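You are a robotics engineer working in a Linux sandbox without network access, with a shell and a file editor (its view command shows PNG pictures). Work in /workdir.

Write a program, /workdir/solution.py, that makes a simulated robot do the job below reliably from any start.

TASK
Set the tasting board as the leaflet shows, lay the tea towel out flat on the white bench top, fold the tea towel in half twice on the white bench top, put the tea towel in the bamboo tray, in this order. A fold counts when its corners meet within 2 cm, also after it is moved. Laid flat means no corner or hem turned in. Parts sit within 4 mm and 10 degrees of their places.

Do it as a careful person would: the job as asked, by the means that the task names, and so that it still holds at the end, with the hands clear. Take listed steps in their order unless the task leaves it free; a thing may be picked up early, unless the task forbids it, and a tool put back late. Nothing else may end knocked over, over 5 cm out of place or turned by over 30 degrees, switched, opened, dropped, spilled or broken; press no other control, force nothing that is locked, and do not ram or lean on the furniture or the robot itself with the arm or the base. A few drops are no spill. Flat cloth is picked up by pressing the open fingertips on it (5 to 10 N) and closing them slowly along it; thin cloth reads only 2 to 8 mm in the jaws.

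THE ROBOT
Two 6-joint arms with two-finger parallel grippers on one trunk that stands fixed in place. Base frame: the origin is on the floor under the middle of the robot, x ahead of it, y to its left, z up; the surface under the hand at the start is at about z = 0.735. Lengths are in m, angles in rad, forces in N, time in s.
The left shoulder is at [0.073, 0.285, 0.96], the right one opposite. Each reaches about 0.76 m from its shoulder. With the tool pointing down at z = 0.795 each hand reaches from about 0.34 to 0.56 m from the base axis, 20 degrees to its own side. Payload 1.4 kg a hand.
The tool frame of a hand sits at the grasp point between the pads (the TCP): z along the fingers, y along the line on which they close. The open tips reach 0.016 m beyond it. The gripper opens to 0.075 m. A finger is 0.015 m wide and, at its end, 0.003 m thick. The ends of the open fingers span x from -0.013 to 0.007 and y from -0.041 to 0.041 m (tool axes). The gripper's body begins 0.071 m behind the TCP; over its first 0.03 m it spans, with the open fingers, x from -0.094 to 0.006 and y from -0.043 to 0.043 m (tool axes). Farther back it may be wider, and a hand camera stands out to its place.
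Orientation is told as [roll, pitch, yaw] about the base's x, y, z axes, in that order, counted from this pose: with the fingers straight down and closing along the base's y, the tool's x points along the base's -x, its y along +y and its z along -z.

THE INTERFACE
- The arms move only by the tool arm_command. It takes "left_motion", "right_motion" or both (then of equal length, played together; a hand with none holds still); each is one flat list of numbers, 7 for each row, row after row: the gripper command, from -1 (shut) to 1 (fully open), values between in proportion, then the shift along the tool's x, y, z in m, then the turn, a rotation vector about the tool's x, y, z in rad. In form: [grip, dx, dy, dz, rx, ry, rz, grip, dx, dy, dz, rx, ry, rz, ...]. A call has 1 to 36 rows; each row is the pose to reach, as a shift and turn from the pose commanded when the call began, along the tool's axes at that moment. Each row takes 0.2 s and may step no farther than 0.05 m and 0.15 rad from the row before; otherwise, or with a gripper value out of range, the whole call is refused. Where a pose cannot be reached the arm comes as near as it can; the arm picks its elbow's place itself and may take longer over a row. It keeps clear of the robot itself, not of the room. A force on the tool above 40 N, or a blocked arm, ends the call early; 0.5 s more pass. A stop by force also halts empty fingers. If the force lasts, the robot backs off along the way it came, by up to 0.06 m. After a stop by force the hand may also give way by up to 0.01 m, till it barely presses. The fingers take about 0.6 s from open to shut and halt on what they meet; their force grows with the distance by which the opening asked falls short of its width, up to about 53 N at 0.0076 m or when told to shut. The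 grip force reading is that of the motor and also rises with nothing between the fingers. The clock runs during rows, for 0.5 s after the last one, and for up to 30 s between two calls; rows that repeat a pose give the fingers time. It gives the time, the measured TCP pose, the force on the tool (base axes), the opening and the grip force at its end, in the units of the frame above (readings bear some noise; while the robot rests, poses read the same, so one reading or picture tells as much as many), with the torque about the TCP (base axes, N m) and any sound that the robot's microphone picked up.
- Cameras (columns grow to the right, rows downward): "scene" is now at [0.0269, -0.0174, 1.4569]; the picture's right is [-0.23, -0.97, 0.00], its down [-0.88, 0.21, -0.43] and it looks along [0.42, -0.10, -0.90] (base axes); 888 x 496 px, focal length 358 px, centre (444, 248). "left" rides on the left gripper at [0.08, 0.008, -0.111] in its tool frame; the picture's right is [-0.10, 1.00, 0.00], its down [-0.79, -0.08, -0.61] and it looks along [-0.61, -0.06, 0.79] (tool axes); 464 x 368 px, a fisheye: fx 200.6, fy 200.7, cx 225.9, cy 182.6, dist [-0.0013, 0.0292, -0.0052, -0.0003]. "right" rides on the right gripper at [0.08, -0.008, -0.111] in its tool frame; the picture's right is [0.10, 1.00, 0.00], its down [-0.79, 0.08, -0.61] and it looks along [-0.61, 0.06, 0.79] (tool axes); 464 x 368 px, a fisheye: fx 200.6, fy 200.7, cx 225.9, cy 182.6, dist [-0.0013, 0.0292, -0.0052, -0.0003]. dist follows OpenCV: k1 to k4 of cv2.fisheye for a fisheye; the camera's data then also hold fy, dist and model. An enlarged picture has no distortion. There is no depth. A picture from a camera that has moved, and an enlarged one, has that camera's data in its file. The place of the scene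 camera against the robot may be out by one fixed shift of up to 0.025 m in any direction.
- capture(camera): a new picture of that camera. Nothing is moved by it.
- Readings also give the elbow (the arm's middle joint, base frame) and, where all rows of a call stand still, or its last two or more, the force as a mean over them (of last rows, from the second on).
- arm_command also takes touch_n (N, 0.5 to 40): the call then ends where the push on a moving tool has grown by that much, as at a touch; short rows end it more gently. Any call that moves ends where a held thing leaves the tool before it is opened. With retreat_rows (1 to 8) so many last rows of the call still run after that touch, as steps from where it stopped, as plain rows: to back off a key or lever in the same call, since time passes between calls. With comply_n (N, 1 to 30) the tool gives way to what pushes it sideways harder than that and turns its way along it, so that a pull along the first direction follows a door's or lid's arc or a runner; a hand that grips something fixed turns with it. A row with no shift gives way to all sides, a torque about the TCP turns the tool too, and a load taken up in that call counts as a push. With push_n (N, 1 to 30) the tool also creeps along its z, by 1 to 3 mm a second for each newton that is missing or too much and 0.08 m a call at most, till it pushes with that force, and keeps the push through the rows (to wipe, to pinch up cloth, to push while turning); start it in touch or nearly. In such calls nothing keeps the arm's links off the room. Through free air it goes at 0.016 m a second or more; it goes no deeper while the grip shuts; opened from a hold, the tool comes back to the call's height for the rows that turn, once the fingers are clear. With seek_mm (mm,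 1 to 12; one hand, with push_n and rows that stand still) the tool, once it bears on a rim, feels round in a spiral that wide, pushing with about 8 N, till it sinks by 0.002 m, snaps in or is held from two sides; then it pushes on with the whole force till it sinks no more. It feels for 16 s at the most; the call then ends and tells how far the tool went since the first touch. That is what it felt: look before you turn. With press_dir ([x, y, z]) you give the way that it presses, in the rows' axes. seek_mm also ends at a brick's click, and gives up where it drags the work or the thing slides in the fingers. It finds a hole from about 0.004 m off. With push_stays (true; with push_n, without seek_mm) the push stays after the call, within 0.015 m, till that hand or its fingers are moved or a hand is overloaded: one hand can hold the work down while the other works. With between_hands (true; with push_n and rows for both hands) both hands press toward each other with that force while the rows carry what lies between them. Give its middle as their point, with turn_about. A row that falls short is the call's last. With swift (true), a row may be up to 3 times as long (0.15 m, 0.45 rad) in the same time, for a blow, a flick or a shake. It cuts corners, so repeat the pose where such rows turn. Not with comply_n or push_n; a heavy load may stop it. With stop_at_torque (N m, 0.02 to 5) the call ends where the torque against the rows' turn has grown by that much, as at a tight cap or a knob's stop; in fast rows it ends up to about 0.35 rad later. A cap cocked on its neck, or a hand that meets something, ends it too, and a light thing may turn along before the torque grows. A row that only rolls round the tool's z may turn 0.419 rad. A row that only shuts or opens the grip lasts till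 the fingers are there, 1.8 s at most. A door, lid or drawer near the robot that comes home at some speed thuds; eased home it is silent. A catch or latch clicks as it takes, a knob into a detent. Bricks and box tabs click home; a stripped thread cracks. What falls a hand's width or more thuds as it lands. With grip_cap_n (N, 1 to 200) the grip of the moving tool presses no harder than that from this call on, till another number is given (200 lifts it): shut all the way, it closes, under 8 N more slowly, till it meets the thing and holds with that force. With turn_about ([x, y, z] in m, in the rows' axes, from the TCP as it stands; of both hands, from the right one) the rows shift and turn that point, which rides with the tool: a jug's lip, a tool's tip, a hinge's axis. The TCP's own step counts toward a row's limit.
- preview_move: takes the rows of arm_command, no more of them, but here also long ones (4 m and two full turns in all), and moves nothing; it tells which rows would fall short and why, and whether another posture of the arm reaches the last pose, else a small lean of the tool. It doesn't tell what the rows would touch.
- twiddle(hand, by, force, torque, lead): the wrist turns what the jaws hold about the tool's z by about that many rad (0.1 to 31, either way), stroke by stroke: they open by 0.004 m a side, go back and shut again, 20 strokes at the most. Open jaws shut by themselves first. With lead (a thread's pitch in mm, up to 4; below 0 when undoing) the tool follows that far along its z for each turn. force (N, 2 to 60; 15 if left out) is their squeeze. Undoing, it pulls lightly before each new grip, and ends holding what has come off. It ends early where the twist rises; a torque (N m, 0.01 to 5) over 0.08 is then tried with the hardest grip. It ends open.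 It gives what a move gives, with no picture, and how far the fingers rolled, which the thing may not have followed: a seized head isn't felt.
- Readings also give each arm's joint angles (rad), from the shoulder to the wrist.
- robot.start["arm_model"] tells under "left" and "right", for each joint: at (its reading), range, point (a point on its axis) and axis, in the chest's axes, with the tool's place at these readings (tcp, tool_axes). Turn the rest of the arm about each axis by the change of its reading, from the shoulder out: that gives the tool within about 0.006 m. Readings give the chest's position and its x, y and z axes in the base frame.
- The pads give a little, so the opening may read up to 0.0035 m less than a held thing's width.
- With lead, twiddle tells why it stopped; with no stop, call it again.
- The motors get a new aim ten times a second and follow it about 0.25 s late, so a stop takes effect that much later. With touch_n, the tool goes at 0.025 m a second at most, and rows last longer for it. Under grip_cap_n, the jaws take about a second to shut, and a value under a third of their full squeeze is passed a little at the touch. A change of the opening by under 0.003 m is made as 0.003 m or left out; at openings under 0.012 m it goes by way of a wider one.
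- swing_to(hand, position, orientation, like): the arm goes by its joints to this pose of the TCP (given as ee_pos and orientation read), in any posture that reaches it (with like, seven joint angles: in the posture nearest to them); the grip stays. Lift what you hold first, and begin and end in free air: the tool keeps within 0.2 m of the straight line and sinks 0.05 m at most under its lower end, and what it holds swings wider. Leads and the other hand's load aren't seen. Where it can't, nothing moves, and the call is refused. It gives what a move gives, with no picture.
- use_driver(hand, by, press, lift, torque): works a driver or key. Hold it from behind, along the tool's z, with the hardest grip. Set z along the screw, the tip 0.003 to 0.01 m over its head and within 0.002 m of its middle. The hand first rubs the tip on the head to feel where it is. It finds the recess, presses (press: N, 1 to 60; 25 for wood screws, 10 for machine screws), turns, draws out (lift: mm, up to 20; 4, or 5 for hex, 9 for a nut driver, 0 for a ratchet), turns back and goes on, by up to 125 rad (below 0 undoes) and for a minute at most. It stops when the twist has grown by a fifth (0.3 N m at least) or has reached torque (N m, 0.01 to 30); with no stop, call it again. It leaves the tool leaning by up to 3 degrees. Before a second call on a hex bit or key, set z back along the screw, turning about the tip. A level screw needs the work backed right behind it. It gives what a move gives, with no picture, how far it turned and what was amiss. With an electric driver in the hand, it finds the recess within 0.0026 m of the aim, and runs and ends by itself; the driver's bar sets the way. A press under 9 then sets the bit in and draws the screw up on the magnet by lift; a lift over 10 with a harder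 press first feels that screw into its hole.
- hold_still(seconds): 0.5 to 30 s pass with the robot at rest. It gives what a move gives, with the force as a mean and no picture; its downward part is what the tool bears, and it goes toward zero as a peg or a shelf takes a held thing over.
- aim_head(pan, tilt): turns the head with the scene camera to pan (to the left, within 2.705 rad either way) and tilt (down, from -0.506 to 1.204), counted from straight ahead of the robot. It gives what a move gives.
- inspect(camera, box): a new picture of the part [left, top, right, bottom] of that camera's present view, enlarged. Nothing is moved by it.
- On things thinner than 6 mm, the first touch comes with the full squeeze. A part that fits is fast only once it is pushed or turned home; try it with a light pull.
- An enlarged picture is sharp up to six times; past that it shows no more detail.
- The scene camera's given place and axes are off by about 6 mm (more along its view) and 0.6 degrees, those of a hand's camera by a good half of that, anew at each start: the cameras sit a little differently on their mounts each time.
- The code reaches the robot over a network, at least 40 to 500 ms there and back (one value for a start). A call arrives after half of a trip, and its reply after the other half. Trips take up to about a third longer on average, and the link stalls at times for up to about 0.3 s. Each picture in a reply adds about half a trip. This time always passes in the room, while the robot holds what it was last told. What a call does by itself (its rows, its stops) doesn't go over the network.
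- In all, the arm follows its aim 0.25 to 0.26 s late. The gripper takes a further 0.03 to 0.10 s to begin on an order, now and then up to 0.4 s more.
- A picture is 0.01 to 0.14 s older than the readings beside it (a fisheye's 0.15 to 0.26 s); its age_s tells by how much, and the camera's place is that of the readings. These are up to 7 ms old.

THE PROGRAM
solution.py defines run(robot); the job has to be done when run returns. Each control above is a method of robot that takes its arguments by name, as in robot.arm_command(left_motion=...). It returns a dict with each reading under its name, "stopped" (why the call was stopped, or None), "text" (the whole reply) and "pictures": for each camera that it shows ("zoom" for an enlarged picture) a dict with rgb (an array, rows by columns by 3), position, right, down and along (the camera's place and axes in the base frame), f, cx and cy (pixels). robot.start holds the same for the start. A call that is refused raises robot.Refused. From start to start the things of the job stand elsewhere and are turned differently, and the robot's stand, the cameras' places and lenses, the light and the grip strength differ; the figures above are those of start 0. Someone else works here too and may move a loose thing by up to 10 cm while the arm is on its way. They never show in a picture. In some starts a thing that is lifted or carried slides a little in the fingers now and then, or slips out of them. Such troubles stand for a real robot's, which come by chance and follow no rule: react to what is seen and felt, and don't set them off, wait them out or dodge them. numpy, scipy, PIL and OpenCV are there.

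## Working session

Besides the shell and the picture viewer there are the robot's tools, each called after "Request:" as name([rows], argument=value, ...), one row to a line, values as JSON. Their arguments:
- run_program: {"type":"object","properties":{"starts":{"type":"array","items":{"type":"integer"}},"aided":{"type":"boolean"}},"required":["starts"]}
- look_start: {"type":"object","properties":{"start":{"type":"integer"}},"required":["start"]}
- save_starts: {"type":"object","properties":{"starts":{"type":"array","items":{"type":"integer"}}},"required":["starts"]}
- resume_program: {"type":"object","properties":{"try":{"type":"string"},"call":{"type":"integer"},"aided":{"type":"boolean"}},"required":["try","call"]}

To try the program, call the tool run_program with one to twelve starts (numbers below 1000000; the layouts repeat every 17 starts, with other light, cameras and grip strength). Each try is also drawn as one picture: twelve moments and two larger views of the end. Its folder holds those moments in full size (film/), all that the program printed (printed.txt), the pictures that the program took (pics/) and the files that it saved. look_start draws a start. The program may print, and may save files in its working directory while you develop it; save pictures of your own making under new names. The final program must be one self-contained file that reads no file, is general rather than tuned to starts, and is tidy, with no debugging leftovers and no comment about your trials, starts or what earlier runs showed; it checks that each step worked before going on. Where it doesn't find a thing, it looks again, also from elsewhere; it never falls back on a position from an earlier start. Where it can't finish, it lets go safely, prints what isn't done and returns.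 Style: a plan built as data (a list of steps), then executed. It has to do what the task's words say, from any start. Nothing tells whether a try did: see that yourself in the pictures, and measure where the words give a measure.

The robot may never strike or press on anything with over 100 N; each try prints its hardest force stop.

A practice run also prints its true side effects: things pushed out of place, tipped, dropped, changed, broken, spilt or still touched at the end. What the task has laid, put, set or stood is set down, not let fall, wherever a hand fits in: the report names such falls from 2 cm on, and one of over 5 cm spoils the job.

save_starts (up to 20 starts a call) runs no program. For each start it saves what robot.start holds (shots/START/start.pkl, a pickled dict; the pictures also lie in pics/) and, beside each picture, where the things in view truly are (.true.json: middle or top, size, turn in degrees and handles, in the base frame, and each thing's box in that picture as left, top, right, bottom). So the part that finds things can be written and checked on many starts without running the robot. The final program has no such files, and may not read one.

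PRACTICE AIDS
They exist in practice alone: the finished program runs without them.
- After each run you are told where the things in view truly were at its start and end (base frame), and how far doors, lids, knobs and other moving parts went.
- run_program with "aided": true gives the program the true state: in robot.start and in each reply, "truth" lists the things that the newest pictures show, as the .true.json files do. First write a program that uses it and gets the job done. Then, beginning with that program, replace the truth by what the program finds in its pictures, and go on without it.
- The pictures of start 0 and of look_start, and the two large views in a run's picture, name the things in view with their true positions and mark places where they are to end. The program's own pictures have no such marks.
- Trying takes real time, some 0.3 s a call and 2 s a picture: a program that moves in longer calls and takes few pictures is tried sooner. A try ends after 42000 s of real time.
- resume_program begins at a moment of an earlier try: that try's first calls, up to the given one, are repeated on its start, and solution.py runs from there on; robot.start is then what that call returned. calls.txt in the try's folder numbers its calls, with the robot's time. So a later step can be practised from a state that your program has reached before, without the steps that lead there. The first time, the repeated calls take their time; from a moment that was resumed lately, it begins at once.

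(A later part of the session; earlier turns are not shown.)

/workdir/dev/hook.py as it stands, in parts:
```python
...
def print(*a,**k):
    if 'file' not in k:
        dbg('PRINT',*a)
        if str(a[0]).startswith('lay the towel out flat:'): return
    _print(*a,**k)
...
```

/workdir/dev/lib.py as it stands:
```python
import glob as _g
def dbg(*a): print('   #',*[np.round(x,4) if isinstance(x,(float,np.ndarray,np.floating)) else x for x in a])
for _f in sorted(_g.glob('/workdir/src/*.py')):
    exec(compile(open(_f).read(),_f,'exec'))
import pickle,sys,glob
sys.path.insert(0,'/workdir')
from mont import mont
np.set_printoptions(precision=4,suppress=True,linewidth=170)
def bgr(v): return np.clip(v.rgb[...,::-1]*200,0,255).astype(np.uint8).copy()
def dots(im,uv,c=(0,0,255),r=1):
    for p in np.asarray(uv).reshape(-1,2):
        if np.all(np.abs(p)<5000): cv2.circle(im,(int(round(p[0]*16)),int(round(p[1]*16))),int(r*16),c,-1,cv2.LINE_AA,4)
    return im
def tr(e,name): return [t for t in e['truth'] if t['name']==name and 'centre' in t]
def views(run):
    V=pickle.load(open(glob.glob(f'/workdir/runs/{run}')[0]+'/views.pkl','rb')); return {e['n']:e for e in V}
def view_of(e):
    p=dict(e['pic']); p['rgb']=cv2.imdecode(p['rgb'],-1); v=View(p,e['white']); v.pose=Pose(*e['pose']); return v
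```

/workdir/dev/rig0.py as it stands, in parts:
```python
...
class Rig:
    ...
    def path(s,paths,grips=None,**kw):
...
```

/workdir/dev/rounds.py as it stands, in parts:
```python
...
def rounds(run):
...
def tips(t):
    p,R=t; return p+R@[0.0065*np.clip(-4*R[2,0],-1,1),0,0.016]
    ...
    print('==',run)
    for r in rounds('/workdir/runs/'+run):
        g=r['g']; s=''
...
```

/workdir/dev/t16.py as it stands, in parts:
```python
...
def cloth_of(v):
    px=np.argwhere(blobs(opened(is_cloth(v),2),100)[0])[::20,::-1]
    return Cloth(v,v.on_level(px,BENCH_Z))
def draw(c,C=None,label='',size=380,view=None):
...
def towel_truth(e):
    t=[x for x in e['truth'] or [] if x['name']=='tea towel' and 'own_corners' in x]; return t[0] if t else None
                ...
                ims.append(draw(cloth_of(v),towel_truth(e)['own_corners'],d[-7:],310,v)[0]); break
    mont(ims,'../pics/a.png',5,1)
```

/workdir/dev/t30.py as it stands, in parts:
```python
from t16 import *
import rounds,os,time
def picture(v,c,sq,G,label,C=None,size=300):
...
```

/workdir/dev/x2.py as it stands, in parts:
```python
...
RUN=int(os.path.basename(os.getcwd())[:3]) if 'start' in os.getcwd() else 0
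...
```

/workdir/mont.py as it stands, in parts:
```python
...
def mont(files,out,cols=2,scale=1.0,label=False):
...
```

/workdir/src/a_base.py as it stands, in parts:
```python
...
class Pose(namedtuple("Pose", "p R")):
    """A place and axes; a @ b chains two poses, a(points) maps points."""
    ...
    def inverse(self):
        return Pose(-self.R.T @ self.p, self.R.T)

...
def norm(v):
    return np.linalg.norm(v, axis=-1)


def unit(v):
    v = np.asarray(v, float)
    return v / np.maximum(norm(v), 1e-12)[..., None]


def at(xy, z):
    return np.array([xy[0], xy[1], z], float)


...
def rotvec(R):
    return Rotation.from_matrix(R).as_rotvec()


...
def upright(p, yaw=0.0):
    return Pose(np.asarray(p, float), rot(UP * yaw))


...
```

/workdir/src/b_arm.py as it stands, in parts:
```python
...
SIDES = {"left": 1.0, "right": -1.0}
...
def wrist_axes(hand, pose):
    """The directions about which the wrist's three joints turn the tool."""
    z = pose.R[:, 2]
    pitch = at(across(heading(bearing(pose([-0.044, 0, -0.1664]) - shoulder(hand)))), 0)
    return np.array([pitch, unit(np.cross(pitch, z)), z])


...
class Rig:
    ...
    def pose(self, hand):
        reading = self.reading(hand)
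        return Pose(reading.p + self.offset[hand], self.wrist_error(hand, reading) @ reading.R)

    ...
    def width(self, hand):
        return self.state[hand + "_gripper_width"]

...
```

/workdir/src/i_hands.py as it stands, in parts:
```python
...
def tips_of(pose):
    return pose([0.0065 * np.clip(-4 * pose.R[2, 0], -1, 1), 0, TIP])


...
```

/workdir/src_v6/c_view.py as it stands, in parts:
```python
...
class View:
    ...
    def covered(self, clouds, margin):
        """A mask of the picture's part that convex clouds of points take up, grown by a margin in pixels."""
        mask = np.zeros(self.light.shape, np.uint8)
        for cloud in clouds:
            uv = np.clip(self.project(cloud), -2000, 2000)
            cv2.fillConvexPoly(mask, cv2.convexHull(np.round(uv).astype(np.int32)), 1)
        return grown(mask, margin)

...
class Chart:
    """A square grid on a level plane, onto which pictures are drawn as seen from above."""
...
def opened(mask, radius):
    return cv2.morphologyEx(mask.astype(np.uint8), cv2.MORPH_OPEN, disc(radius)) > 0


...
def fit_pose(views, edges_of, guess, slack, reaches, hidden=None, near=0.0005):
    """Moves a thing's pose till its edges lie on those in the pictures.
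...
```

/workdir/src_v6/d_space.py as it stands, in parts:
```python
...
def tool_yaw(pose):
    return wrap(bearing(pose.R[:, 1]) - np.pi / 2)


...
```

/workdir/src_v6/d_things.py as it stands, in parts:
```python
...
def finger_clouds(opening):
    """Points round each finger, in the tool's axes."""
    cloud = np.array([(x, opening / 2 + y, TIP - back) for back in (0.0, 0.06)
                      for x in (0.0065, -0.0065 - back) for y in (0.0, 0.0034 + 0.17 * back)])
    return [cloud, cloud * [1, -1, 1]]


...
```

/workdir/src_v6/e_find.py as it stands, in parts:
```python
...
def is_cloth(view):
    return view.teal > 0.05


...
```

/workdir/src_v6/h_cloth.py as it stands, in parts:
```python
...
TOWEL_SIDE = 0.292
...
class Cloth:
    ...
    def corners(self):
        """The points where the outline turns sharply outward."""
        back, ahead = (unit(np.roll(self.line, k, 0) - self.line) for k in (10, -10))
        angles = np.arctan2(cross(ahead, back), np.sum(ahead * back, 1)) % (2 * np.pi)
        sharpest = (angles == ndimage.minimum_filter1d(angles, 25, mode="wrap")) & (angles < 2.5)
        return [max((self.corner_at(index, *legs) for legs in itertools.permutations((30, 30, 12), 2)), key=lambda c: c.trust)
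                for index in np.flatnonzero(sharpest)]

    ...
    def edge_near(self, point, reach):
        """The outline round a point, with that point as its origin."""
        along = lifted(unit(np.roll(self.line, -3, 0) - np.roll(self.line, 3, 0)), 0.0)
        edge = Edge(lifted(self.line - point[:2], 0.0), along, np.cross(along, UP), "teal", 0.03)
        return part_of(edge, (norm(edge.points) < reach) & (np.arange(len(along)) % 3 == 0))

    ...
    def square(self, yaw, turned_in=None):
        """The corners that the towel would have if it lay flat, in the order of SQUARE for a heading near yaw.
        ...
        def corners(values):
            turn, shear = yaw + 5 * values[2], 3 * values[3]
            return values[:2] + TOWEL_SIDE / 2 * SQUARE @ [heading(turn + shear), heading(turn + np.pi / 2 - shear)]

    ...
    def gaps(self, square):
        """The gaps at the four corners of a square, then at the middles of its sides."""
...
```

```bash
cd /workdir/dev; mv rounds.py rr.py; git -C /workdir status >/dev/null 2>&1; sed -i 's/import rounds,os,time/import os,time/' t30.py; cat > t40.py <<'E'
from t16 import *
import rr,os,lib
out=[]
for run in sys.argv[1:]:
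    V=views(run); R=rr.rounds('/workdir/runs/'+run)
    for r in R:
        if 'shut' not in r['g'] or r['before']['open']<0.7: continue
        c=cloth_of(view_of(V[r['before']['n']])); m=r['g']['pressed']
        for h in SIDES:
            ks=[k for k in V if r['n']<k<=m['n'] and V[k]['cam']==h]; res=[]
            for k in (ks[0],ks[-1]):
                e=V[k]; v=view_of(e); T=Pose(*e['tools'][h]); w=e['state'][h+'_gripper_width']
                spot=T([0,0,0.016])[:2]; edge=c.edge_near(spot,0.32); known=upright(at(spot,c.chart.z))
                hid=v.covered([T(cl) for cl in finger_clouds(w)],2).astype(np.float32)+opened((v.light<0.3)&~is_cloth(v),2)
                f=fit_pose([v],lambda eye,_:[edge],known,[0.006,0.006,0.003,0.04,0.04,0.02],[0.014,0.009,0.005,0.003],[hid],near=0.002)
                T2=known@f.pose.inverse()@T
                res+=[np.degrees(T.R[2,1]),np.degrees(T2.R[2,1]),f.share,(tips_of(T2)[2]-tips_of(T)[2])*1e3]
            out.append((run[-3:],r['n'],h[0],r['act'][:4],r['ins'],round(r['g']['shut']['w'][h]*1e3,1),round(float(np.arccos(-T.R[2,2])),1),round(tool_yaw(T),1),*np.round(res,1)))
            print(*out[-1],'MISS' if out[-1][5]<0.7 else '')
E
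timeout 550 python3 t40.py 037_start206 037_start213 2>&1 | tail -70
```

```text
206 389 l lay_ 0.011 2.0 0.8 -1.4 0.1 -0.8 0.4 4.1 0.0 0.2 0.3 -1.5 
206 389 r lay_ 0.011 2.6 0.8 0.4 0.0 1.8 0.2 -0.1 -0.3 -2.0 0.3 2.2 
206 518 l lay_ 0.011 2.6 0.6 -1.2 -0.4 -3.4 0.5 2.5 0.1 -1.8 0.3 -0.9 
206 518 r lay_ 0.011 2.0 0.4 0.2 -0.1 1.1 0.7 -1.8 -0.3 0.2 0.6 -0.2 
206 683 l lay_ 0.011 3.0 0.0 0.4 0.4 1.8 0.8 0.4 -0.1 0.0 0.7 0.1 
206 683 r lay_ 0.011 2.6 0.0 -0.6 -0.4 -1.0 0.6 -4.5 -0.5 -1.2 0.5 -7.0 
206 722 l lay_ 0.011 3.0 0.0 0.4 0.3 -0.2 0.8 -2.9 0.4 0.3 0.8 -2.1 
206 722 r lay_ 0.011 2.6 0.0 -1.2 -0.3 0.4 0.9 4.0 -0.3 1.4 0.6 5.8 
206 761 l turn 0.024 2.3 0.0 1.5 0.2 2.3 0.7 4.5 0.0 1.6 0.6 0.2 
206 761 r turn 0.024 2.3 0.4 1.4 0.1 -0.2 0.7 -0.4 0.1 -0.2 0.5 -0.2 
206 799 l lay_ 0.024 0.0 0.4 -1.5 -0.5 -2.3 0.6 -0.1 0.2 -1.3 0.6 -0.5 MISS
206 799 r lay_ 0.024 2.3 0.2 1.6 0.3 1.0 0.6 1.1 -0.1 1.5 0.6 1.5 
206 834 l lay_ 0.011 2.3 0.5 -0.8 -0.1 -2.9 0.6 2.9 0.7 -1.4 0.4 -1.8 
206 834 r lay_ 0.011 3.0 0.5 0.9 0.2 -0.1 0.6 -1.9 0.1 0.1 0.8 -1.8 
206 873 l lay_ 0.011 3.3 0.5 -1.0 -0.1 -2.7 0.6 3.8 0.2 -1.8 0.5 4.6 
206 873 r lay_ 0.011 3.0 0.4 0.4 0.2 2.4 0.6 -0.8 -0.0 -1.9 0.6 4.6 
206 912 l lay_ 0.011 2.3 0.1 0.4 0.2 1.4 0.7 1.1 -0.0 1.7 0.8 3.0 
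206 912 r lay_ 0.011 2.0 0.0 -0.9 -0.5 -0.5 0.9 -2.4 0.3 0.4 0.9 -1.2 
206 951 l turn 0.038 2.0 0.4 -1.6 -0.3 -3.6 0.7 4.6 0.4 -2.2 0.6 2.7 
206 951 r turn 0.038 4.3 0.1 1.6 0.1 3.5 0.7 6.1 0.2 0.5 0.7 2.8 
206 986 l lay_ 0.024 2.3 0.0 -1.5 -0.4 -2.3 0.5 -3.5 -0.3 -2.9 0.5 -0.8 
206 986 r lay_ 0.024 2.3 0.0 -1.5 -0.4 0.5 1.0 -0.9 -0.5 -0.3 0.9 -2.9 
206 1026 l turn 0.024 0.0 0.2 -1.6 -0.2 -3.0 0.7 3.8 -0.3 -4.2 0.6 4.7 MISS
206 1026 r turn 0.024 2.3 0.0 1.5 0.1 1.0 0.8 0.1 0.2 0.0 0.7 0.8 
206 1061 l turn 0.024 0.0 0.5 -1.6 -0.4 -3.3 0.7 3.3 0.3 -2.1 0.5 0.2 MISS
206 1061 r turn 0.024 1.7 0.6 1.5 0.6 -0.5 0.7 4.9 0.8 -0.3 0.5 1.9 
206 1096 l turn 0.024 0.0 0.0 1.5 0.3 4.1 0.9 -2.0 -0.1 2.5 0.9 -4.2 MISS
206 1096 r turn 0.024 2.0 0.5 1.5 0.4 -0.2 0.7 2.5 0.2 -0.4 0.6 2.2 
206 1131 l turn 0.024 0.0 0.0 -1.6 0.0 -3.0 0.5 -2.1 0.1 -0.9 0.5 4.9 MISS
206 1131 r turn 0.024 2.3 0.4 1.6 -0.1 -1.2 0.8 -0.7 0.2 -0.3 0.6 2.3 
206 1166 l turn 0.024 0.0 0.6 -1.6 -0.5 -4.5 0.6 3.8 -0.0 -2.9 0.5 1.0 MISS
206 1166 r turn 0.024 2.6 0.6 1.6 0.5 -0.4 0.7 3.1 -0.3 -1.0 0.5 3.6 
206 1210 l turn 0.024 0.0 0.1 -1.6 -0.3 -3.6 0.5 3.9 -0.0 -0.9 0.5 2.9 MISS
206 1210 r turn 0.024 2.3 0.1 1.6 0.3 0.0 0.8 1.8 0.0 -1.1 0.7 3.3 
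213 503 l turn 0.024 2.6 0.0 -1.5 -0.1 -4.9 0.6 9.0 -0.3 -2.1 0.8 5.0 
213 503 r turn 0.024 2.2 0.0 -1.5 -0.6 1.4 1.0 -1.1 -0.4 1.3 1.0 1.6 
213 539 l lay_ 0.024 0.0 0.1 -1.6 -0.3 -1.3 0.8 3.2 0.0 -0.0 0.6 0.2 MISS
213 539 r lay_ 0.024 1.9 0.1 1.5 0.4 -1.5 0.8 3.0 0.7 -1.3 0.7 2.2 
213 574 l turn 0.024 0.0 0.0 -1.6 -0.3 -0.7 0.8 -2.6 0.0 -2.3 0.9 5.0 MISS
213 574 r turn 0.024 2.2 0.4 1.5 -0.1 -1.7 0.7 -0.4 0.3 -1.7 0.6 1.9 
213 609 l turn 0.024 2.1 0.2 -1.6 -0.4 -1.1 0.8 4.1 -0.6 -1.6 0.7 3.0 
213 609 r turn 0.024 3.0 0.0 1.6 0.8 -3.1 0.7 1.6 1.1 -1.6 0.6 1.2 
213 644 l lay_ 0.024 2.4 0.0 1.5 0.5 2.3 1.0 0.6 -0.3 1.5 0.9 0.1 
213 644 r lay_ 0.024 2.1 0.4 1.5 0.5 -0.1 0.8 1.8 0.2 -0.9 0.6 3.9 
213 683 l turn 0.024 2.4 0.0 -1.6 0.0 -2.1 0.7 -0.7 0.1 -1.3 0.9 0.7 
213 683 r turn 0.024 2.2 0.2 1.6 -0.0 -2.0 0.8 4.4 0.7 -0.7 0.7 4.4 
213 718 l lay_ 0.024 0.0 0.4 -1.6 -0.5 -2.9 0.8 9.3 -0.6 -3.1 0.7 5.4 MISS
213 718 r lay_ 0.024 2.4 0.6 1.6 0.6 0.1 0.6 -3.4 0.3 -0.4 0.5 -0.4 
213 753 l turn 0.024 2.1 0.6 -1.6 -0.4 -1.4 0.7 5.4 -0.2 -0.5 0.4 2.1 
213 753 r turn 0.024 2.2 0.0 -1.6 -0.6 0.2 1.0 2.6 -0.4 1.8 0.9 -2.2 
213 788 l lay_ 0.024 2.1 0.6 -1.6 -0.8 -0.8 0.7 -2.3 0.1 -0.9 0.5 -2.0 
213 788 r lay_ 0.024 2.2 0.0 1.6 0.5 -2.5 0.7 3.1 0.9 -1.1 0.8 2.8 
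213 827 l turn 0.024 2.6 0.0 -1.6 -0.3 -2.1 0.9 -3.1 0.2 -0.6 0.9 -0.0 
213 827 r turn 0.024 2.4 0.1 1.6 0.3 0.2 0.7 5.7 0.2 -1.1 0.7 2.8 
213 862 l lay_ 0.024 2.1 0.6 -1.5 -0.1 -1.6 0.7 7.9 -0.4 -1.1 0.5 0.7 
213 862 r lay_ 0.024 2.2 0.0 1.6 0.6 -0.7 0.7 1.5 0.4 -0.9 0.7 1.3 
213 901 l turn 0.024 2.2 0.0 -1.6 -0.2 -2.9 0.8 -4.5 -0.1 -2.6 0.8 2.0 
213 901 r turn 0.024 2.2 0.1 1.5 0.3 -1.2 0.7 2.1 0.1 -1.8 0.7 3.0 
213 936 l lay_ 0.024 2.2 0.0 1.5 0.4 2.3 1.0 2.4 0.2 1.4 1.0 -1.6 
213 936 r lay_ 0.024 2.1 0.4 1.5 0.4 0.6 0.9 4.4 0.3 0.0 0.6 5.2 
213 975 l turn 0.038 2.6 0.2 -1.6 0.0 -2.6 0.8 0.5 0.0 -1.3 0.8 -3.1 
213 975 r turn 0.038 2.1 0.3 1.5 0.4 -0.4 0.8 4.8 0.1 0.9 0.6 6.6 
213 1010 l lay_ 0.024 0.0 0.0 -1.6 -0.1 -2.3 0.5 0.2 -0.3 -2.8 0.6 -4.5 MISS
213 1010 r lay_ 0.024 2.2 0.1 1.5 0.3 -0.1 0.5 2.2 0.2 -0.3 0.5 1.1 
213 1045 l lay_ 0.011 0.0 0.0 0.8 0.5 -0.0 0.7 -5.8 0.0 2.4 0.8 -0.3 MISS
213 1045 r lay_ 0.011 2.4 0.0 -0.8 -0.2 -4.0 0.9 3.6 0.2 -2.8 1.0 -0.9 
213 1080 l lay_ 0.011 4.0 0.4 -1.3 0.0 -1.8 0.7 -10.0 -0.0 -3.5 0.4 1.3 
213 1080 r lay_ 0.011 2.6 0.4 0.9 0.2 -1.3 0.7 1.3 0.2 -2.1 0.7 7.2 
213 1119 l lay_ 0.011 0.0 0.0 0.7 0.3 2.3 1.0 -3.3 0.5 2.6 1.0 -1.6 MISS
213 1119 r lay_ 0.011 2.4 0.0 -0.8 -0.1 -3.5 1.0 1.9 -0.7 -4.0 1.0 -0.7 
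```

```bash
cd /workdir/dev; cat > t41.py <<'E'
from t16 import *
import rr,os,lib
out=[]
for run in sys.argv[1:]:
    V=views(run); R=rr.rounds('/workdir/runs/'+run); D={h:[] for h in SIDES}
    for r in R:
        if 'shut' not in r['g']: continue
        m=r['g']['pressed']; c=None
        for h in SIDES:
            miss=r['g']['shut']['w'][h]<0.0007; res=[np.nan]*8
            if r['before']['open']>=0.72:
                c=c or cloth_of(view_of(V[r['before']['n']]))
                ks=[k for k in V if r['n']<k<=m['n'] and V[k]['cam']==h]; res=[]
                for k in (ks[0],ks[-1]):
                    e=V[k]; v=view_of(e); T=Pose(*e['tools'][h]); w=e['state'][h+'_gripper_width']
                    spot=T([0,0,0.016])[:2]; edge=c.edge_near(spot,0.32); known=upright(at(spot,c.chart.z))
                    hid=v.covered([T(cl) for cl in finger_clouds(w)],2).astype(np.float32)+opened((v.light<0.3)&~is_cloth(v),2)
                    f=fit_pose([v],lambda eye,_:[edge],known,[0.006,0.006,0.003,0.04,0.04,0.02],[0.014,0.009,0.005,0.003],[hid],near=0.002)
                    d=np.linalg.solve(wrist_axes(h,T).T,-rotvec(f.pose.R)); res+=[*np.degrees(d[:2]),f.share,np.degrees((f.pose.R.T@T.R)[2,1])]
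            D[h].append([miss,np.arccos(-m['tools'][h][1][2,2]),tool_yaw(Pose(*m['tools'][h])),*res])
    pickle.dump(D,open(f'/tmp/tilt_{run}.pkl','wb'))
    for h in SIDES:
        A=np.array(D[h],float); B=A[A[:,5]>0.55]
        if len(B): print(run[-3:],h[0],f"miss {int(A[:,0].sum())}/{len(A)} n={len(B)} hover j4,j5 %.1f %.1f (sd %.1f %.1f)  pressed %.1f %.1f (sd %.1f %.1f)"%(*np.median(B[:,3:5],0),*B[:,3:5].std(0),*np.median(B[:,7:9],0),*B[:,7:9].std(0)),flush=True)
E
(timeout 570 python3 t41.py 037_start{204,205,206,210,211} >/tmp/a.txt 2>&1 &) ; timeout 570 python3 t41.py 037_start{213,214,216,217,220} > /tmp/b.txt 2>&1; sleep 20; cat /tmp/a.txt /tmp/b.txt; grep -h "slab seen" ../runs/037_start{206,213,204}/dbg.txt | awk '{print}' | tail -0; for s in 204 206 213 216; do awk '/STEP lay the towel/{f=1} f&&/slab seen|fingers (left|right)/' ../runs/037_start$s/dbg.txt | head -2; done
```

```text
204 l miss 0/23 n=10 hover j4,j5 0.9 -0.7 (sd 0.6 1.0)  pressed 0.8 -1.0 (sd 1.2 1.3)
204 r miss 6/23 n=10 hover j4,j5 3.0 -0.8 (sd 1.9 1.5)  pressed 2.6 0.9 (sd 1.5 2.2)
205 l miss 1/28 n=11 hover j4,j5 0.3 -1.2 (sd 1.4 1.4)  pressed -0.2 -1.5 (sd 1.3 1.8)
205 r miss 1/28 n=8 hover j4,j5 -1.2 2.4 (sd 2.0 2.0)  pressed -1.3 2.7 (sd 1.7 2.1)
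206 l miss 7/24 n=12 hover j4,j5 2.6 1.8 (sd 1.4 1.2)  pressed 2.6 1.7 (sd 1.5 1.7)
206 r miss 0/24 n=16 hover j4,j5 -0.7 -0.9 (sd 1.0 1.8)  pressed -1.1 -0.7 (sd 1.4 2.0)
210 l miss 1/29 n=3 hover j4,j5 0.7 0.8 (sd 0.8 0.7)  pressed 1.2 1.5 (sd 1.0 0.9)
210 r miss 0/29 n=5 hover j4,j5 -1.8 1.0 (sd 0.7 1.2)  pressed -1.1 1.1 (sd 1.2 1.4)
211 l miss 1/39 n=29 hover j4,j5 0.3 0.4 (sd 0.9 1.6)  pressed 0.2 0.6 (sd 1.1 1.7)
211 r miss 1/39 n=31 hover j4,j5 -0.6 0.9 (sd 0.9 1.4)  pressed -0.7 0.9 (sd 1.0 1.7)
213 l miss 6/23 n=17 hover j4,j5 2.0 1.3 (sd 0.9 1.8)  pressed 2.2 0.6 (sd 1.1 1.7)
213 r miss 2/23 n=17 hover j4,j5 -0.0 2.9 (sd 1.1 1.8)  pressed -0.2 2.7 (sd 1.2 1.6)
214 l miss 4/35 n=20 hover j4,j5 -1.0 0.0 (sd 1.5 1.4)  pressed -0.3 0.3 (sd 2.0 1.6)
214 r miss 1/35 n=20 hover j4,j5 -1.7 1.0 (sd 1.2 1.2)  pressed -1.5 0.9 (sd 1.0 2.0)
216 l miss 7/24 n=19 hover j4,j5 1.8 0.7 (sd 0.8 1.1)  pressed 1.7 0.4 (sd 0.9 1.7)
216 r miss 0/24 n=20 hover j4,j5 -0.2 1.7 (sd 1.3 1.2)  pressed 0.1 1.9 (sd 1.2 1.8)
217 l miss 0/7 n=4 hover j4,j5 0.7 -0.4 (sd 0.1 0.7)  pressed 0.7 -0.9 (sd 0.2 0.7)
217 r miss 0/7 n=5 hover j4,j5 0.1 1.5 (sd 1.0 0.3)  pressed 0.3 1.7 (sd 0.5 0.7)
220 l miss 0/39 n=27 hover j4,j5 1.1 -1.1 (sd 0.7 0.9)  pressed 1.3 -1.4 (sd 0.6 1.3)
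220 r miss 2/39 n=28 hover j4,j5 0.5 1.3 (sd 1.0 1.4)  pressed 1.0 1.2 (sd 1.0 1.7)
 325  287.9 fingers left [-0.003  0.002 -0.   ] 0.9375
 325  287.9 slab seen [-0.691 -3.346 -5.344] [-1.993  0.709  1.249] 0.9604
 297  325.0 fingers left [-0.004  0.     0.003] 0.875
 297  325.0 slab seen [-14.527 -12.999 -11.292] [-1.544  3.947 -0.804] 0.9099
 306  315.8 fingers left [ 0.003 -0.003 -0.004] 0.8906
 306  315.8 slab seen [-16.881   5.015 -10.45 ] [ 1.043  4.801 -4.819] 0.981
 343  303.3 fingers left [-0.002 -0.    -0.005] 0.8125
 343  303.3 slab seen [-7.968  7.427 -9.004] [0.964 1.889 3.611] 0.9245
```

```bash
cd /workdir/dev; cat > corn.py <<'E'
from t16 import *
import rr
# corn.py RUN:n,n  -> whole + 4 corner crops
def crops(run,n,V):
    e=V[min((k for k in V if V[k]['cam']=='scene'),key=lambda k:abs(k-n))]; v=view_of(e); c=cloth_of(v); sq=c.square(0.0); G=c.gaps(sq); t=towel_truth(e)
    row=[]
    for i in (3,2,1,0):
        ch=Chart(sq[i]+0.022*unit(sq.mean(0)-sq[i])*1.41,0.04,0.0008,c.chart.z); im=np.clip(ch.draw(v,v.rgb)[...,::-1]*290,0,255).astype(np.uint8); row.append(np.ascontiguousarray(im.transpose(1,0,2)[::-1,::-1]))
        cv2.putText(row[-1],f"{G[i].size*1e3:.0f}/{G[i].cut*1e3:.0f}",(30,55),0,.4,(0,0,255),1)
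    im=np.vstack([np.hstack([row[1],row[2]]),np.hstack([row[0],row[3]])]); im=np.ascontiguousarray(im)
    cv2.putText(im,f"{run[-3:]} {n} {t and t.get('lies_open')}",(45,105),0,.42,(0,0,0),1); return im
ims=[]
for a in sys.argv[2:]:
    run,*ns=a.split(':'); V=views(run)
    ns=[int(x) for x in ns[0].split(',')] if ns else [r['after']['n'] for r in rr.rounds('/workdir/runs/'+run) if r['after'] and r['after']['open']>=0.87 and 'laid' in r['g']][:4]
    ims+=[crops(run,n,V) for n in ns]
mont(ims,'../pics/a.png',int(sys.argv[1]),1)
E
python3 corn.py 8 037_start{204,205,206,208,210,211,213,214,216,217,220}
```

```text
(no output)
```

View /workdir/pics/a.png

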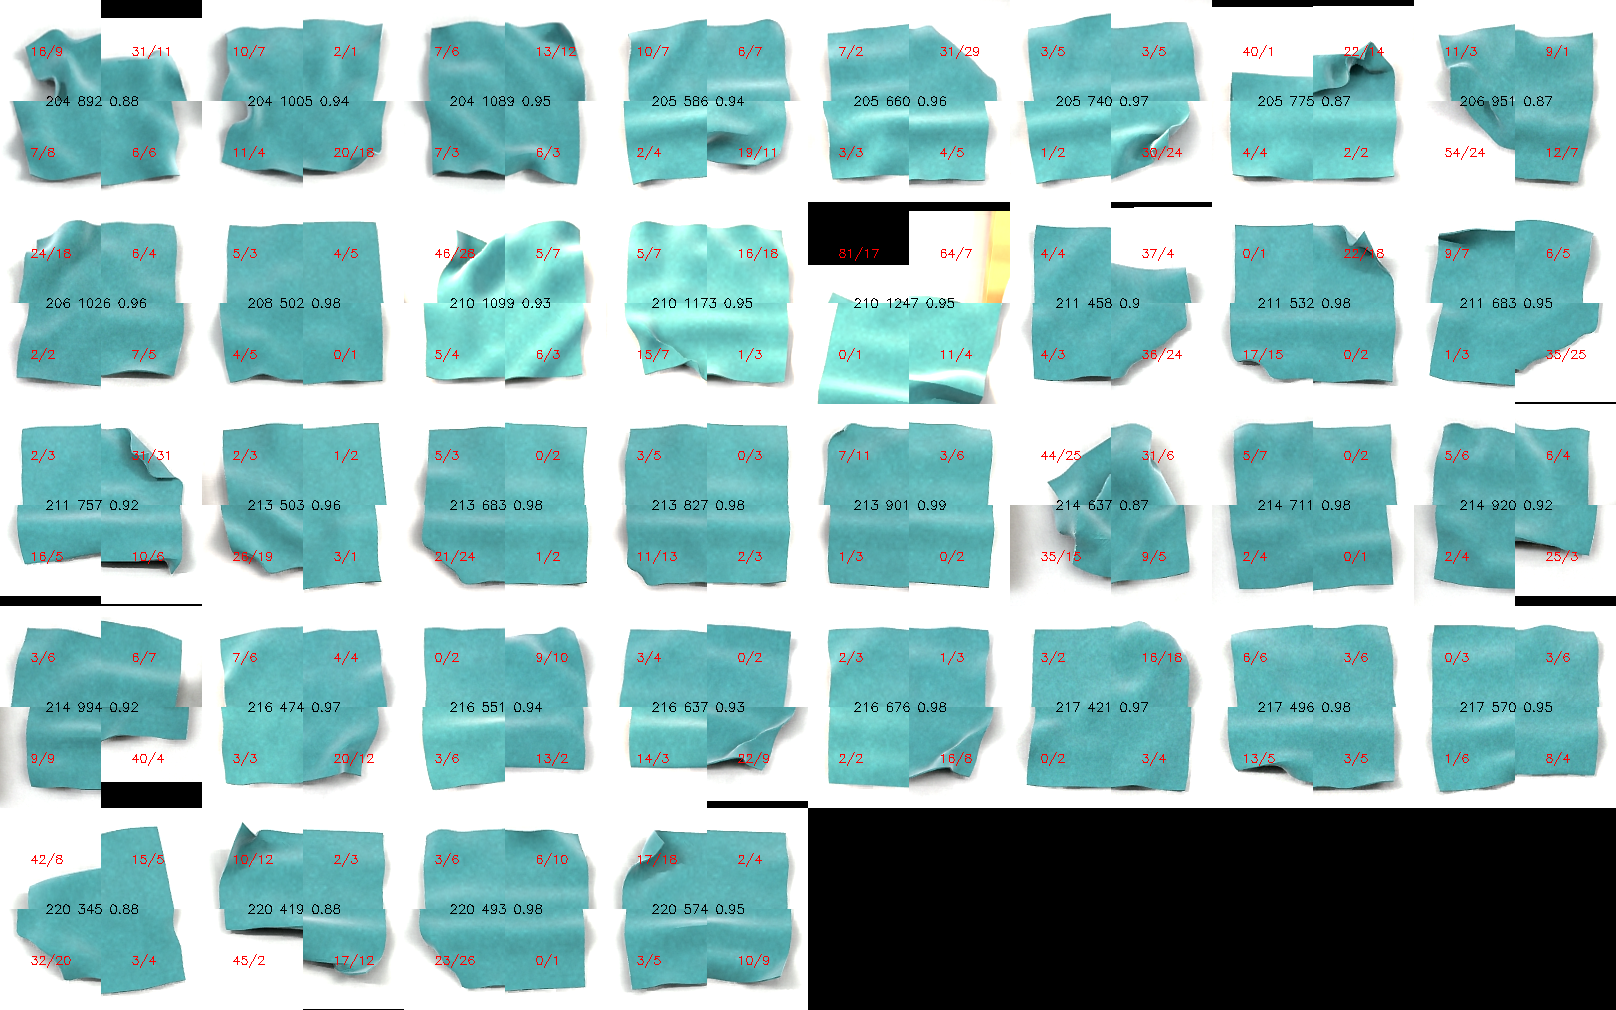

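```bash
cd /workdir; sed -n '/^def stroke/,/^def spread/p' src_v6/j_towel.py; for r in 030 031 032 033 034; do echo "== $r"; grep -E "GAPS|LAY|STROKE|stroke|PRINT" runs/${r}_start192/dbg.txt | cut -c1-150 | head -24; done
```

```text
def stroke(job, cloth, square, gap):
    """Pins the towel with one finger while the other one strokes out toward a gap; False if no hand can."""
    narrow, inward = 0.008, unit(square.mean(0) - gap.point)
    apex = gap.point - gap.size * gap.way + 0.028 * (inward - (inward @ gap.way) * gap.way)
    nips, back = [], max(gap.size + V["behind"], 0.062 - gap.size)
    for angle in np.arange(-3, 4) * 0.26:
        way = heading(bearing(gap.way) + angle)
        pin = apex - back / math.cos(0.8 * angle) * way
        if cloth.depth_at(pin) > 0.012:
            nips.append(Nip(pin + FULL_OPENING / 2 * way, way, FULL_OPENING, abs(angle), (FULL_OPENING - narrow) / 2))
    options = (plan_pinches(job, {hand: nips}) for hand in sorted(SIDES, key=lambda hand: norm(apex - shoulder(hand)[:2])))
    pinches = next((each for each in options if each and can_pinch(job, each)), None)
    if not pinches:
        return False
    (hand, (_, nip, tool)), = pinches.items()
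    nip = nip._replace(spot=nip.spot - nip.slide * nip.way, opening=narrow)
    tool = tips_at(at(nip.spot, BENCH_Z + 0.001), rot(np.cross(at(nip.way, 0), UP) * V["roll"]) @ tool.R)
    dbg("stroke", hand, gap.point, gap.way, gap.size, gap.cut, nip.way, V["roll"], V["press"])
    press_on(job, cloth, {hand: Pinch(0.0, nip, tool)}, V["press"], 0.006, reach=0.15)
    sweep(job.rig, {hand: nip.slide * nip.way}, FULL_OPENING, 10)
    dbg("TRUE", "stroked", job.hand_view(hand) and 0)
    lift_off(job, [hand])
    return True


def flaw(gap, leeway=0.0):
    """Over 1 where a gap tells of a corner or hem that is turned in."""
    return max(gap.size / (0.01 + leeway), gap.cut / 0.007)


def stroke_flat(job, cloth, turned_in):
    """Strokes out every flap that gives way; gives the towel as it then lies, and its square."""
    before, strokes = np.full(8, np.inf), np.zeros(8)
    while True:
        square = cloth.square(job.place.yaw, turned_in)
        gaps = cloth.gaps(square)
        dbg("gaps", *[f"{g.size * 1e3:.0f}/{g.cut * 1e3:.0f}" for g in gaps], cloth.area / TOWEL_SIDE ** 2)
        flaws = np.array([flaw(gap) for gap in gaps])
        worth = flaws * (flaws < before - 0.4) * (strokes < 4) * np.array([gap.size < 0.07 for gap in gaps])
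        for number in sorted(np.flatnonzero(worth > 1), key=lambda k: (k > 3, strokes[k], -worth[k])):
            before[number], strokes[number] = flaws[number], strokes[number] + 1
            next_stroke()
            if stroke(job, cloth, square, gaps[number]):
                break
        else:
            return cloth, square
        cloth = look_at_towel(job)


def spread(job):
== 030
   0    0.0 V 30 {'force': 7.0, 'rows': 12, 'aim': 0.005, 'press': 5.0, 'back': 0.004, 'f1': {'dir': 3.141592653589793, 'opening': 0.05, 'tilt': 0.8, 
   0    0.0 PRINT run 30 {'steps': ('flip', 'strokes')}
 118  856.4 PRINT flip: stopped in row 8 (left hand): the arm was blocked (arm near the other arm); the commanded pose is now the measured one
 125  865.0 PRINT flip 0.73 0.776 [160 189 233 255 289 296]
== 031
   0    0.0 V 31 {'force': 7.0, 'rows': 12, 'aim': 0.005, 'press': 5.0, 'back': 0.004, 'f1': {'dir': 3.141592653589793, 'opening': 0.05, 'tilt': 0.8, 
   0    0.0 PRINT run 31 {'steps': ('flip', 'strokes')}
  64  794.1 PRINT flip: the fingers don't hold the towel
  71  802.5 PRINT flip 0.93 0.751 [208 217 239 263 308 343]
== 032
   0    0.0 V 32 {'force': 7.0, 'rows': 12, 'aim': 0.005, 'press': 5.0, 'back': 0.004, 'f1': {'dir': 3.141592653589793, 'opening': 0.05, 'tilt': 0.8, 
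   0    0.0 PRINT run 32 {'steps': ('flip', 'strokes'), 'tries': 3}
  88  821.1 PRINT flip 0.78 0.76 [182 216 253 256 290 352]
  88  821.1 STEP strokes
 108  844.0 TRUE stroked 0.77 0.76 [[568, 216, 747], [523, -66, 738], [315, -29, 738], [351, 225, 737]] ('r', [491, -11, 736], 74.5)
 128  853.7 PRINT strokes 0.78 0.76 [207 217 257 285 335 352]
== 033
  32  747.8 stroke left [ 0.259 -0.052] [-0.732 -0.681] 0.0343 0.028 [-0.732 -0.681] 0.01 9.0
  52  775.7 TRUE stroked 0 0.95 0.751 [[282, 169, 736], [277, -60, 736], [490, -113, 736], [524, 152, 736]] ('l', [301, -14, 737], 74.9)
  62  783.7 stroke left [0.243 0.198] [-0.811  0.585] 0.0255 0.0202 [-0.811  0.585] 0.01 9.0
  76  803.0 TRUE stroked 0 0.95 0.75 [[239, 199, 736], [272, -51, 736], [483, -104, 736], [509, 164, 736]] ('l', [280, 164, 738], 74.2)
  86  809.5 stroke left [0.513 0.192] [0.594 0.805] 0.0145 0.0183 [0.594 0.805] 0.01 9.0
 100  829.8 TRUE stroked 0 0.94 0.752 [[251, 218, 736], [289, -33, 736], [499, -72, 736], [528, 199, 735]] ('l', [494, 171, 736], 74.5)
 110  837.4 stroke right [ 0.527 -0.069] [ 0.914 -0.405] 0.0173 0.0064 [ 0.914 -0.405] 0.01 9.0
 124  859.3 TRUE stroked 0 0.95 0.745 [[275, 189, 736], [336, -55, 736], [561, -84, 736], [551, 186, 736]] ('r', [505, -37, 736], 74.5)
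 134  867.8 stroke left [0.556 0.209] [0.567 0.824] 0.0129 0.0147 [0.567 0.824] 0.01 9.0
 148  888.6 TRUE stroked 0 0.95 0.748 [[297, 212, 736], [355, -34, 736], [575, -60, 736], [576, 214, 736]] ('l', [538, 185, 736], 74.5)
 158  896.1 LAY over
 201  955.0 stroke left [ 0.223 -0.021] [-0.926 -0.378] 0.0517 0.012 [-0.926 -0.378] 0.01 9.0
 218  981.0 TRUE stroked 0 0.85 0.76 [[544, 212, 748], [466, -33, 758], [264, -40, 738], [309, 224, 740]] ('l', [302, 21, 736], 74.5)
 228  989.6 stroke left [0.25  0.262] [-0.808  0.59 ] 0.0417 0.0153 [-0.808  0.59 ] 0.01 9.0
 242 1009.5 TRUE stroked 0 0.87 0.759 [[516, 240, 745], [455, -12, 757], [250, -23, 739], [272, 248, 739]] ('l', [298, 214, 736], 74.5)
 252 1015.7 stroke right [ 0.481 -0.042] [ 0.855 -0.518] 0.0328 0.0233 [ 0.855 -0.518] 0.01 9.0
 266 1037.5 TRUE stroked 0 0.87 0.756 [[533, 217, 746], [494, -39, 756], [286, -65, 739], [294, 208, 741]] ('r', [440, -12, 735], 74.5)
 276 1045.8 stroke left [ 0.228 -0.06 ] [-0.973 -0.23 ] 0.0384 0.0079 [-0.973 -0.23 ] 0.01 9.0
 290 1067.8 TRUE stroked 0 0.85 0.756 [[518, 194, 748], [456, -55, 756], [249, -72, 740], [282, 199, 741]] ('l', [289, -29, 736], 74.5)
 300 1076.7 stroke left [0.222 0.228] [-0.9    0.436] 0.0331 0.007 [-0.9    0.436] 0.01 9.0
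 314 1096.0 TRUE stroked 0 0.89 0.764 [[490, 219, 744], [442, -36, 756], [233, -57, 739], [238, 213, 741]] ('l', [262, 193, 736], 74.9)
 324 1102.1 stroke left [0.184 0.093] [-1.     0.019] 0.0266 0.0 [-0.877 -0.48 ] 0.01 9.0
 338 1123.3 TRUE stroked 0 0.86 0.756 [[451, 216, 749], [416, -34, 756], [207, -73, 738], [222, 194, 742]] ('l', [227, 100, 736], 74.5)
 348 1131.4 LAY over
== 034
  32  747.8 GAPS corners 34/28 16/8 16/18 29/21 0/0 0/0 0/0 0/0 0.975
  32  747.8 LAY corners 0.011
  91  824.1 GAPS corners 33/29 57/22 16/17 7/7 0/0 8/0 0/0 0/0 0.9321
  91  824.1 LAY hem 0.024
 135  884.6 stroke left [ 0.262 -0.033] [-0.814 -0.581] 0.0293 0.0259 [-0.814 -0.581] 0.05 4.0
 149  907.1 TRUE stroked 0 0.93 0.75 [[315, 246, 736], [330, 2, 736], [531, -67, 736], [586, 196, 736]] ('l', [306, -3, 736], 74.5)
 159  915.2 stroke left [0.595 0.215] [0.755 0.655] 0.0146 0.0175 [0.755 0.655] 0.05 4.0
 173  936.5 TRUE stroked 0 0.92 0.75 [[316, 246, 736], [323, -3, 738], [531, -67, 736], [576, 188, 736]] ('l', [563, 193, 736], 74.9)
 183  944.2 stroke right [ 0.553 -0.075] [ 0.785 -0.62 ] 0.024 0.0081 [ 0.785 -0.62 ] 0.05 4.0
 197  966.1 TRUE stroked 0 0.91 0.75 [[316, 246, 736], [323, -3, 739], [521, -63, 736], [583, 196, 736]] ('r', [526, -44, 735], 74.5)
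 207  974.6 GAPS hem 31/26 28/3 14/16 5/3 0/0 4/0 0/0 0/0 0.9553
 207  974.6 LAY over 0.025
 247 1030.2 stroke left [0.579 0.227] [0.996 0.093] 0.0416 0.0021 [0.996 0.093] 0.05 4.0
 261 1053.4 TRUE stroked 0 0.85 0.756 [[571, 216, 751], [483, -31, 737], [287, -35, 754], [306, 243, 746]] ('l', [504, 205, 736], 74.9)
 271 1062.3 stroke right [ 0.541 -0.06 ] [ 0.908 -0.42 ] 0.0402 0.0037 [ 0.908 -0.42 ] 0.05 4.0
 285 1084.1 TRUE stroked 0 0.83 0.754 [[516, 214, 738], [520, -67, 744], [284, -36, 754], [312, 242, 747]] ('r', [484, -19, 735], 74.9)
 295 1092.6 stroke left [ 0.249 -0.03 ] [-0.969 -0.246] 0.021 0.0042 [-0.969 -0.246] 0.05 4.0
 309 1115.8 TRUE stroked 0 0.83 0.754 [[514, 218, 738], [497, -70, 736], [288, -40, 751], [311, 240, 747]] ('l', [287, -14, 735], 74.9)
 319 1124.6 stroke left [0.289 0.259] [-0.578  0.816] 0.0103 0.0109 [-0.578  0.816] 0.05 4.0
 333 1143.8 TRUE stroked 0 0.8 0.755 [[513, 218, 738], [497, -70, 736], [278, -40, 750], [315, 231, 746]] ('l', [314, 227, 736], 74.9)
 343 1149.8 stroke right [ 0.542 -0.069] [ 0.881 -0.473] 0.0317 0.0042 [ 0.881 -0.473] 0.05 4.0
 357 1171.7 TRUE stroked 0 0.84 0.757 [[513, 201, 738], [525, -75, 750], [269, -40, 750], [317, 246, 747]] ('r', [498, -33, 735], 74.9)
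 367 1180.2 stroke left [0.299 0.258] [-0.667  0.745] 0.0075 0.0071 [-0.667  0.745] 0.05 4.0
 381 1199.6 TRUE stroked 0 0.83 0.754 [[513, 200, 738], [532, -81, 751], [268, -39, 750], [328, 233, 745]] ('l', [323, 224, 736], 74.5)
```

```bash
cd /workdir/dev; cat > t42.py <<'E'
from t16 import *
import rr,os,lib,re
rows=[]
for d in sorted(glob.glob('/workdir/runs/037_*')):
    run=os.path.basename(d); V=views(run); R=rr.rounds(d)
    for r in R:
        if r['before']['open']>0.8 or r['ins']!='0.011': continue
        e=V[r['before']['n']]; c=cloth_of(view_of(e)); C=r['before']['C']; cs=c.corners()
        # camera offset: use the board
        info=[]
        for q in cs:
            dd=norm(C[:,:2]-q.point); info.append((q.trust,int(dd.argmin()),dd.min(),q.point))
        ch=[]
        if 'pressed' in r['g']:
            m=r['g']['pressed']
            for h in SIDES:
                t=rr.tips(m['tools'][h])[:2]; ch.append(int(np.argmin([norm(i[3]-t) for i in info])))
        rows.append(dict(run=run,n=r['n'],before=r['before']['open'],after=r['after'] and r['after']['open'],info=info,ch=ch,err=r['err'],w=r['g'].get('shut',{}).get('w'),area=c.area/TOWEL_SIDE**2))
pickle.dump(rows,open('/tmp/rows.pkl','wb'))
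T=np.array([(i[0],i[2]) for r in rows for i in r['info']])
for lo,hi in ((0,.05),(.05,.1),(.1,.2),(.2,.3),(.3,.45),(.45,.6),(.6,1)):
    k=(T[:,0]>=lo)&(T[:,0]<hi); print(lo,hi,k.sum(),'true<16mm %.2f'%(T[k,1]<0.016).mean())
for r in rows:
    if len(r['ch'])<2 or r['err']: continue
    a,b=(r['info'][k] for k in r['ch']); r['tmin']=min(a[0],b[0]); r['adj']=(a[1]-b[1])%2==1
for lo,hi in ((0,.05),(.05,.1),(.1,.2),(.2,.35),(.35,1)):
    for adj in (True,False):
        S=[r for r in rows if 'tmin' in r and lo<=r['tmin']<hi and r['adj']==adj and r['after']]
        print(lo,hi,'adj' if adj else 'dia',len(S),sorted(r['after'] for r in S))
print('number of corners with trust>0.25:',np.bincount([sum(i[0]>0.25 for i in r['info']) for r in rows]))
E
timeout 570 python3 t42.py
```

```text
0 0.05 92 true<16mm 0.17
0.05 0.1 152 true<16mm 0.09
0.1 0.2 330 true<16mm 0.16
0.2 0.3 174 true<16mm 0.14
0.3 0.45 159 true<16mm 0.26
0.45 0.6 120 true<16mm 0.50
0.6 1 97 true<16mm 0.66
0 0.05 adj 2 [0.47, 0.62]
0 0.05 dia 3 [0.23, 0.38, 0.42]
0.05 0.1 adj 11 [0.47, 0.47, 0.5, 0.56, 0.63, 0.64, 0.64, 0.69, 0.83, 0.85, 0.95]
0.05 0.1 dia 7 [0.36, 0.4, 0.42, 0.49, 0.5, 0.53, 0.63]
0.1 0.2 adj 26 [0.37, 0.41, 0.41, 0.44, 0.45, 0.47, 0.47, 0.52, 0.53, 0.55, 0.55, 0.58, 0.66, 0.67, 0.67, 0.67, 0.73, 0.76, 0.77, 0.78, 0.79, 0.83, 0.86, 0.87, 0.93, 0.96]
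0.1 0.2 dia 9 [0.3, 0.31, 0.37, 0.43, 0.44, 0.45, 0.47, 0.56, 0.67]
0.2 0.35 adj 15 [0.34, 0.4, 0.5, 0.51, 0.54, 0.71, 0.73, 0.76, 0.83, 0.88, 0.88, 0.92, 0.93, 0.94, 0.94]
0.2 0.35 dia 5 [0.4, 0.4, 0.47, 0.52, 0.55]
0.35 1 adj 18 [0.36, 0.48, 0.53, 0.57, 0.6, 0.64, 0.69, 0.7, 0.75, 0.75, 0.82, 0.83, 0.87, 0.9, 0.95, 0.97, 0.98, 0.99]
0.35 1 dia 7 [0.44, 0.45, 0.49, 0.5, 0.52, 0.66, 0.75]
number of corners with trust>0.25: [ 1  8 29 35 39 13  5  2  0  1]
```

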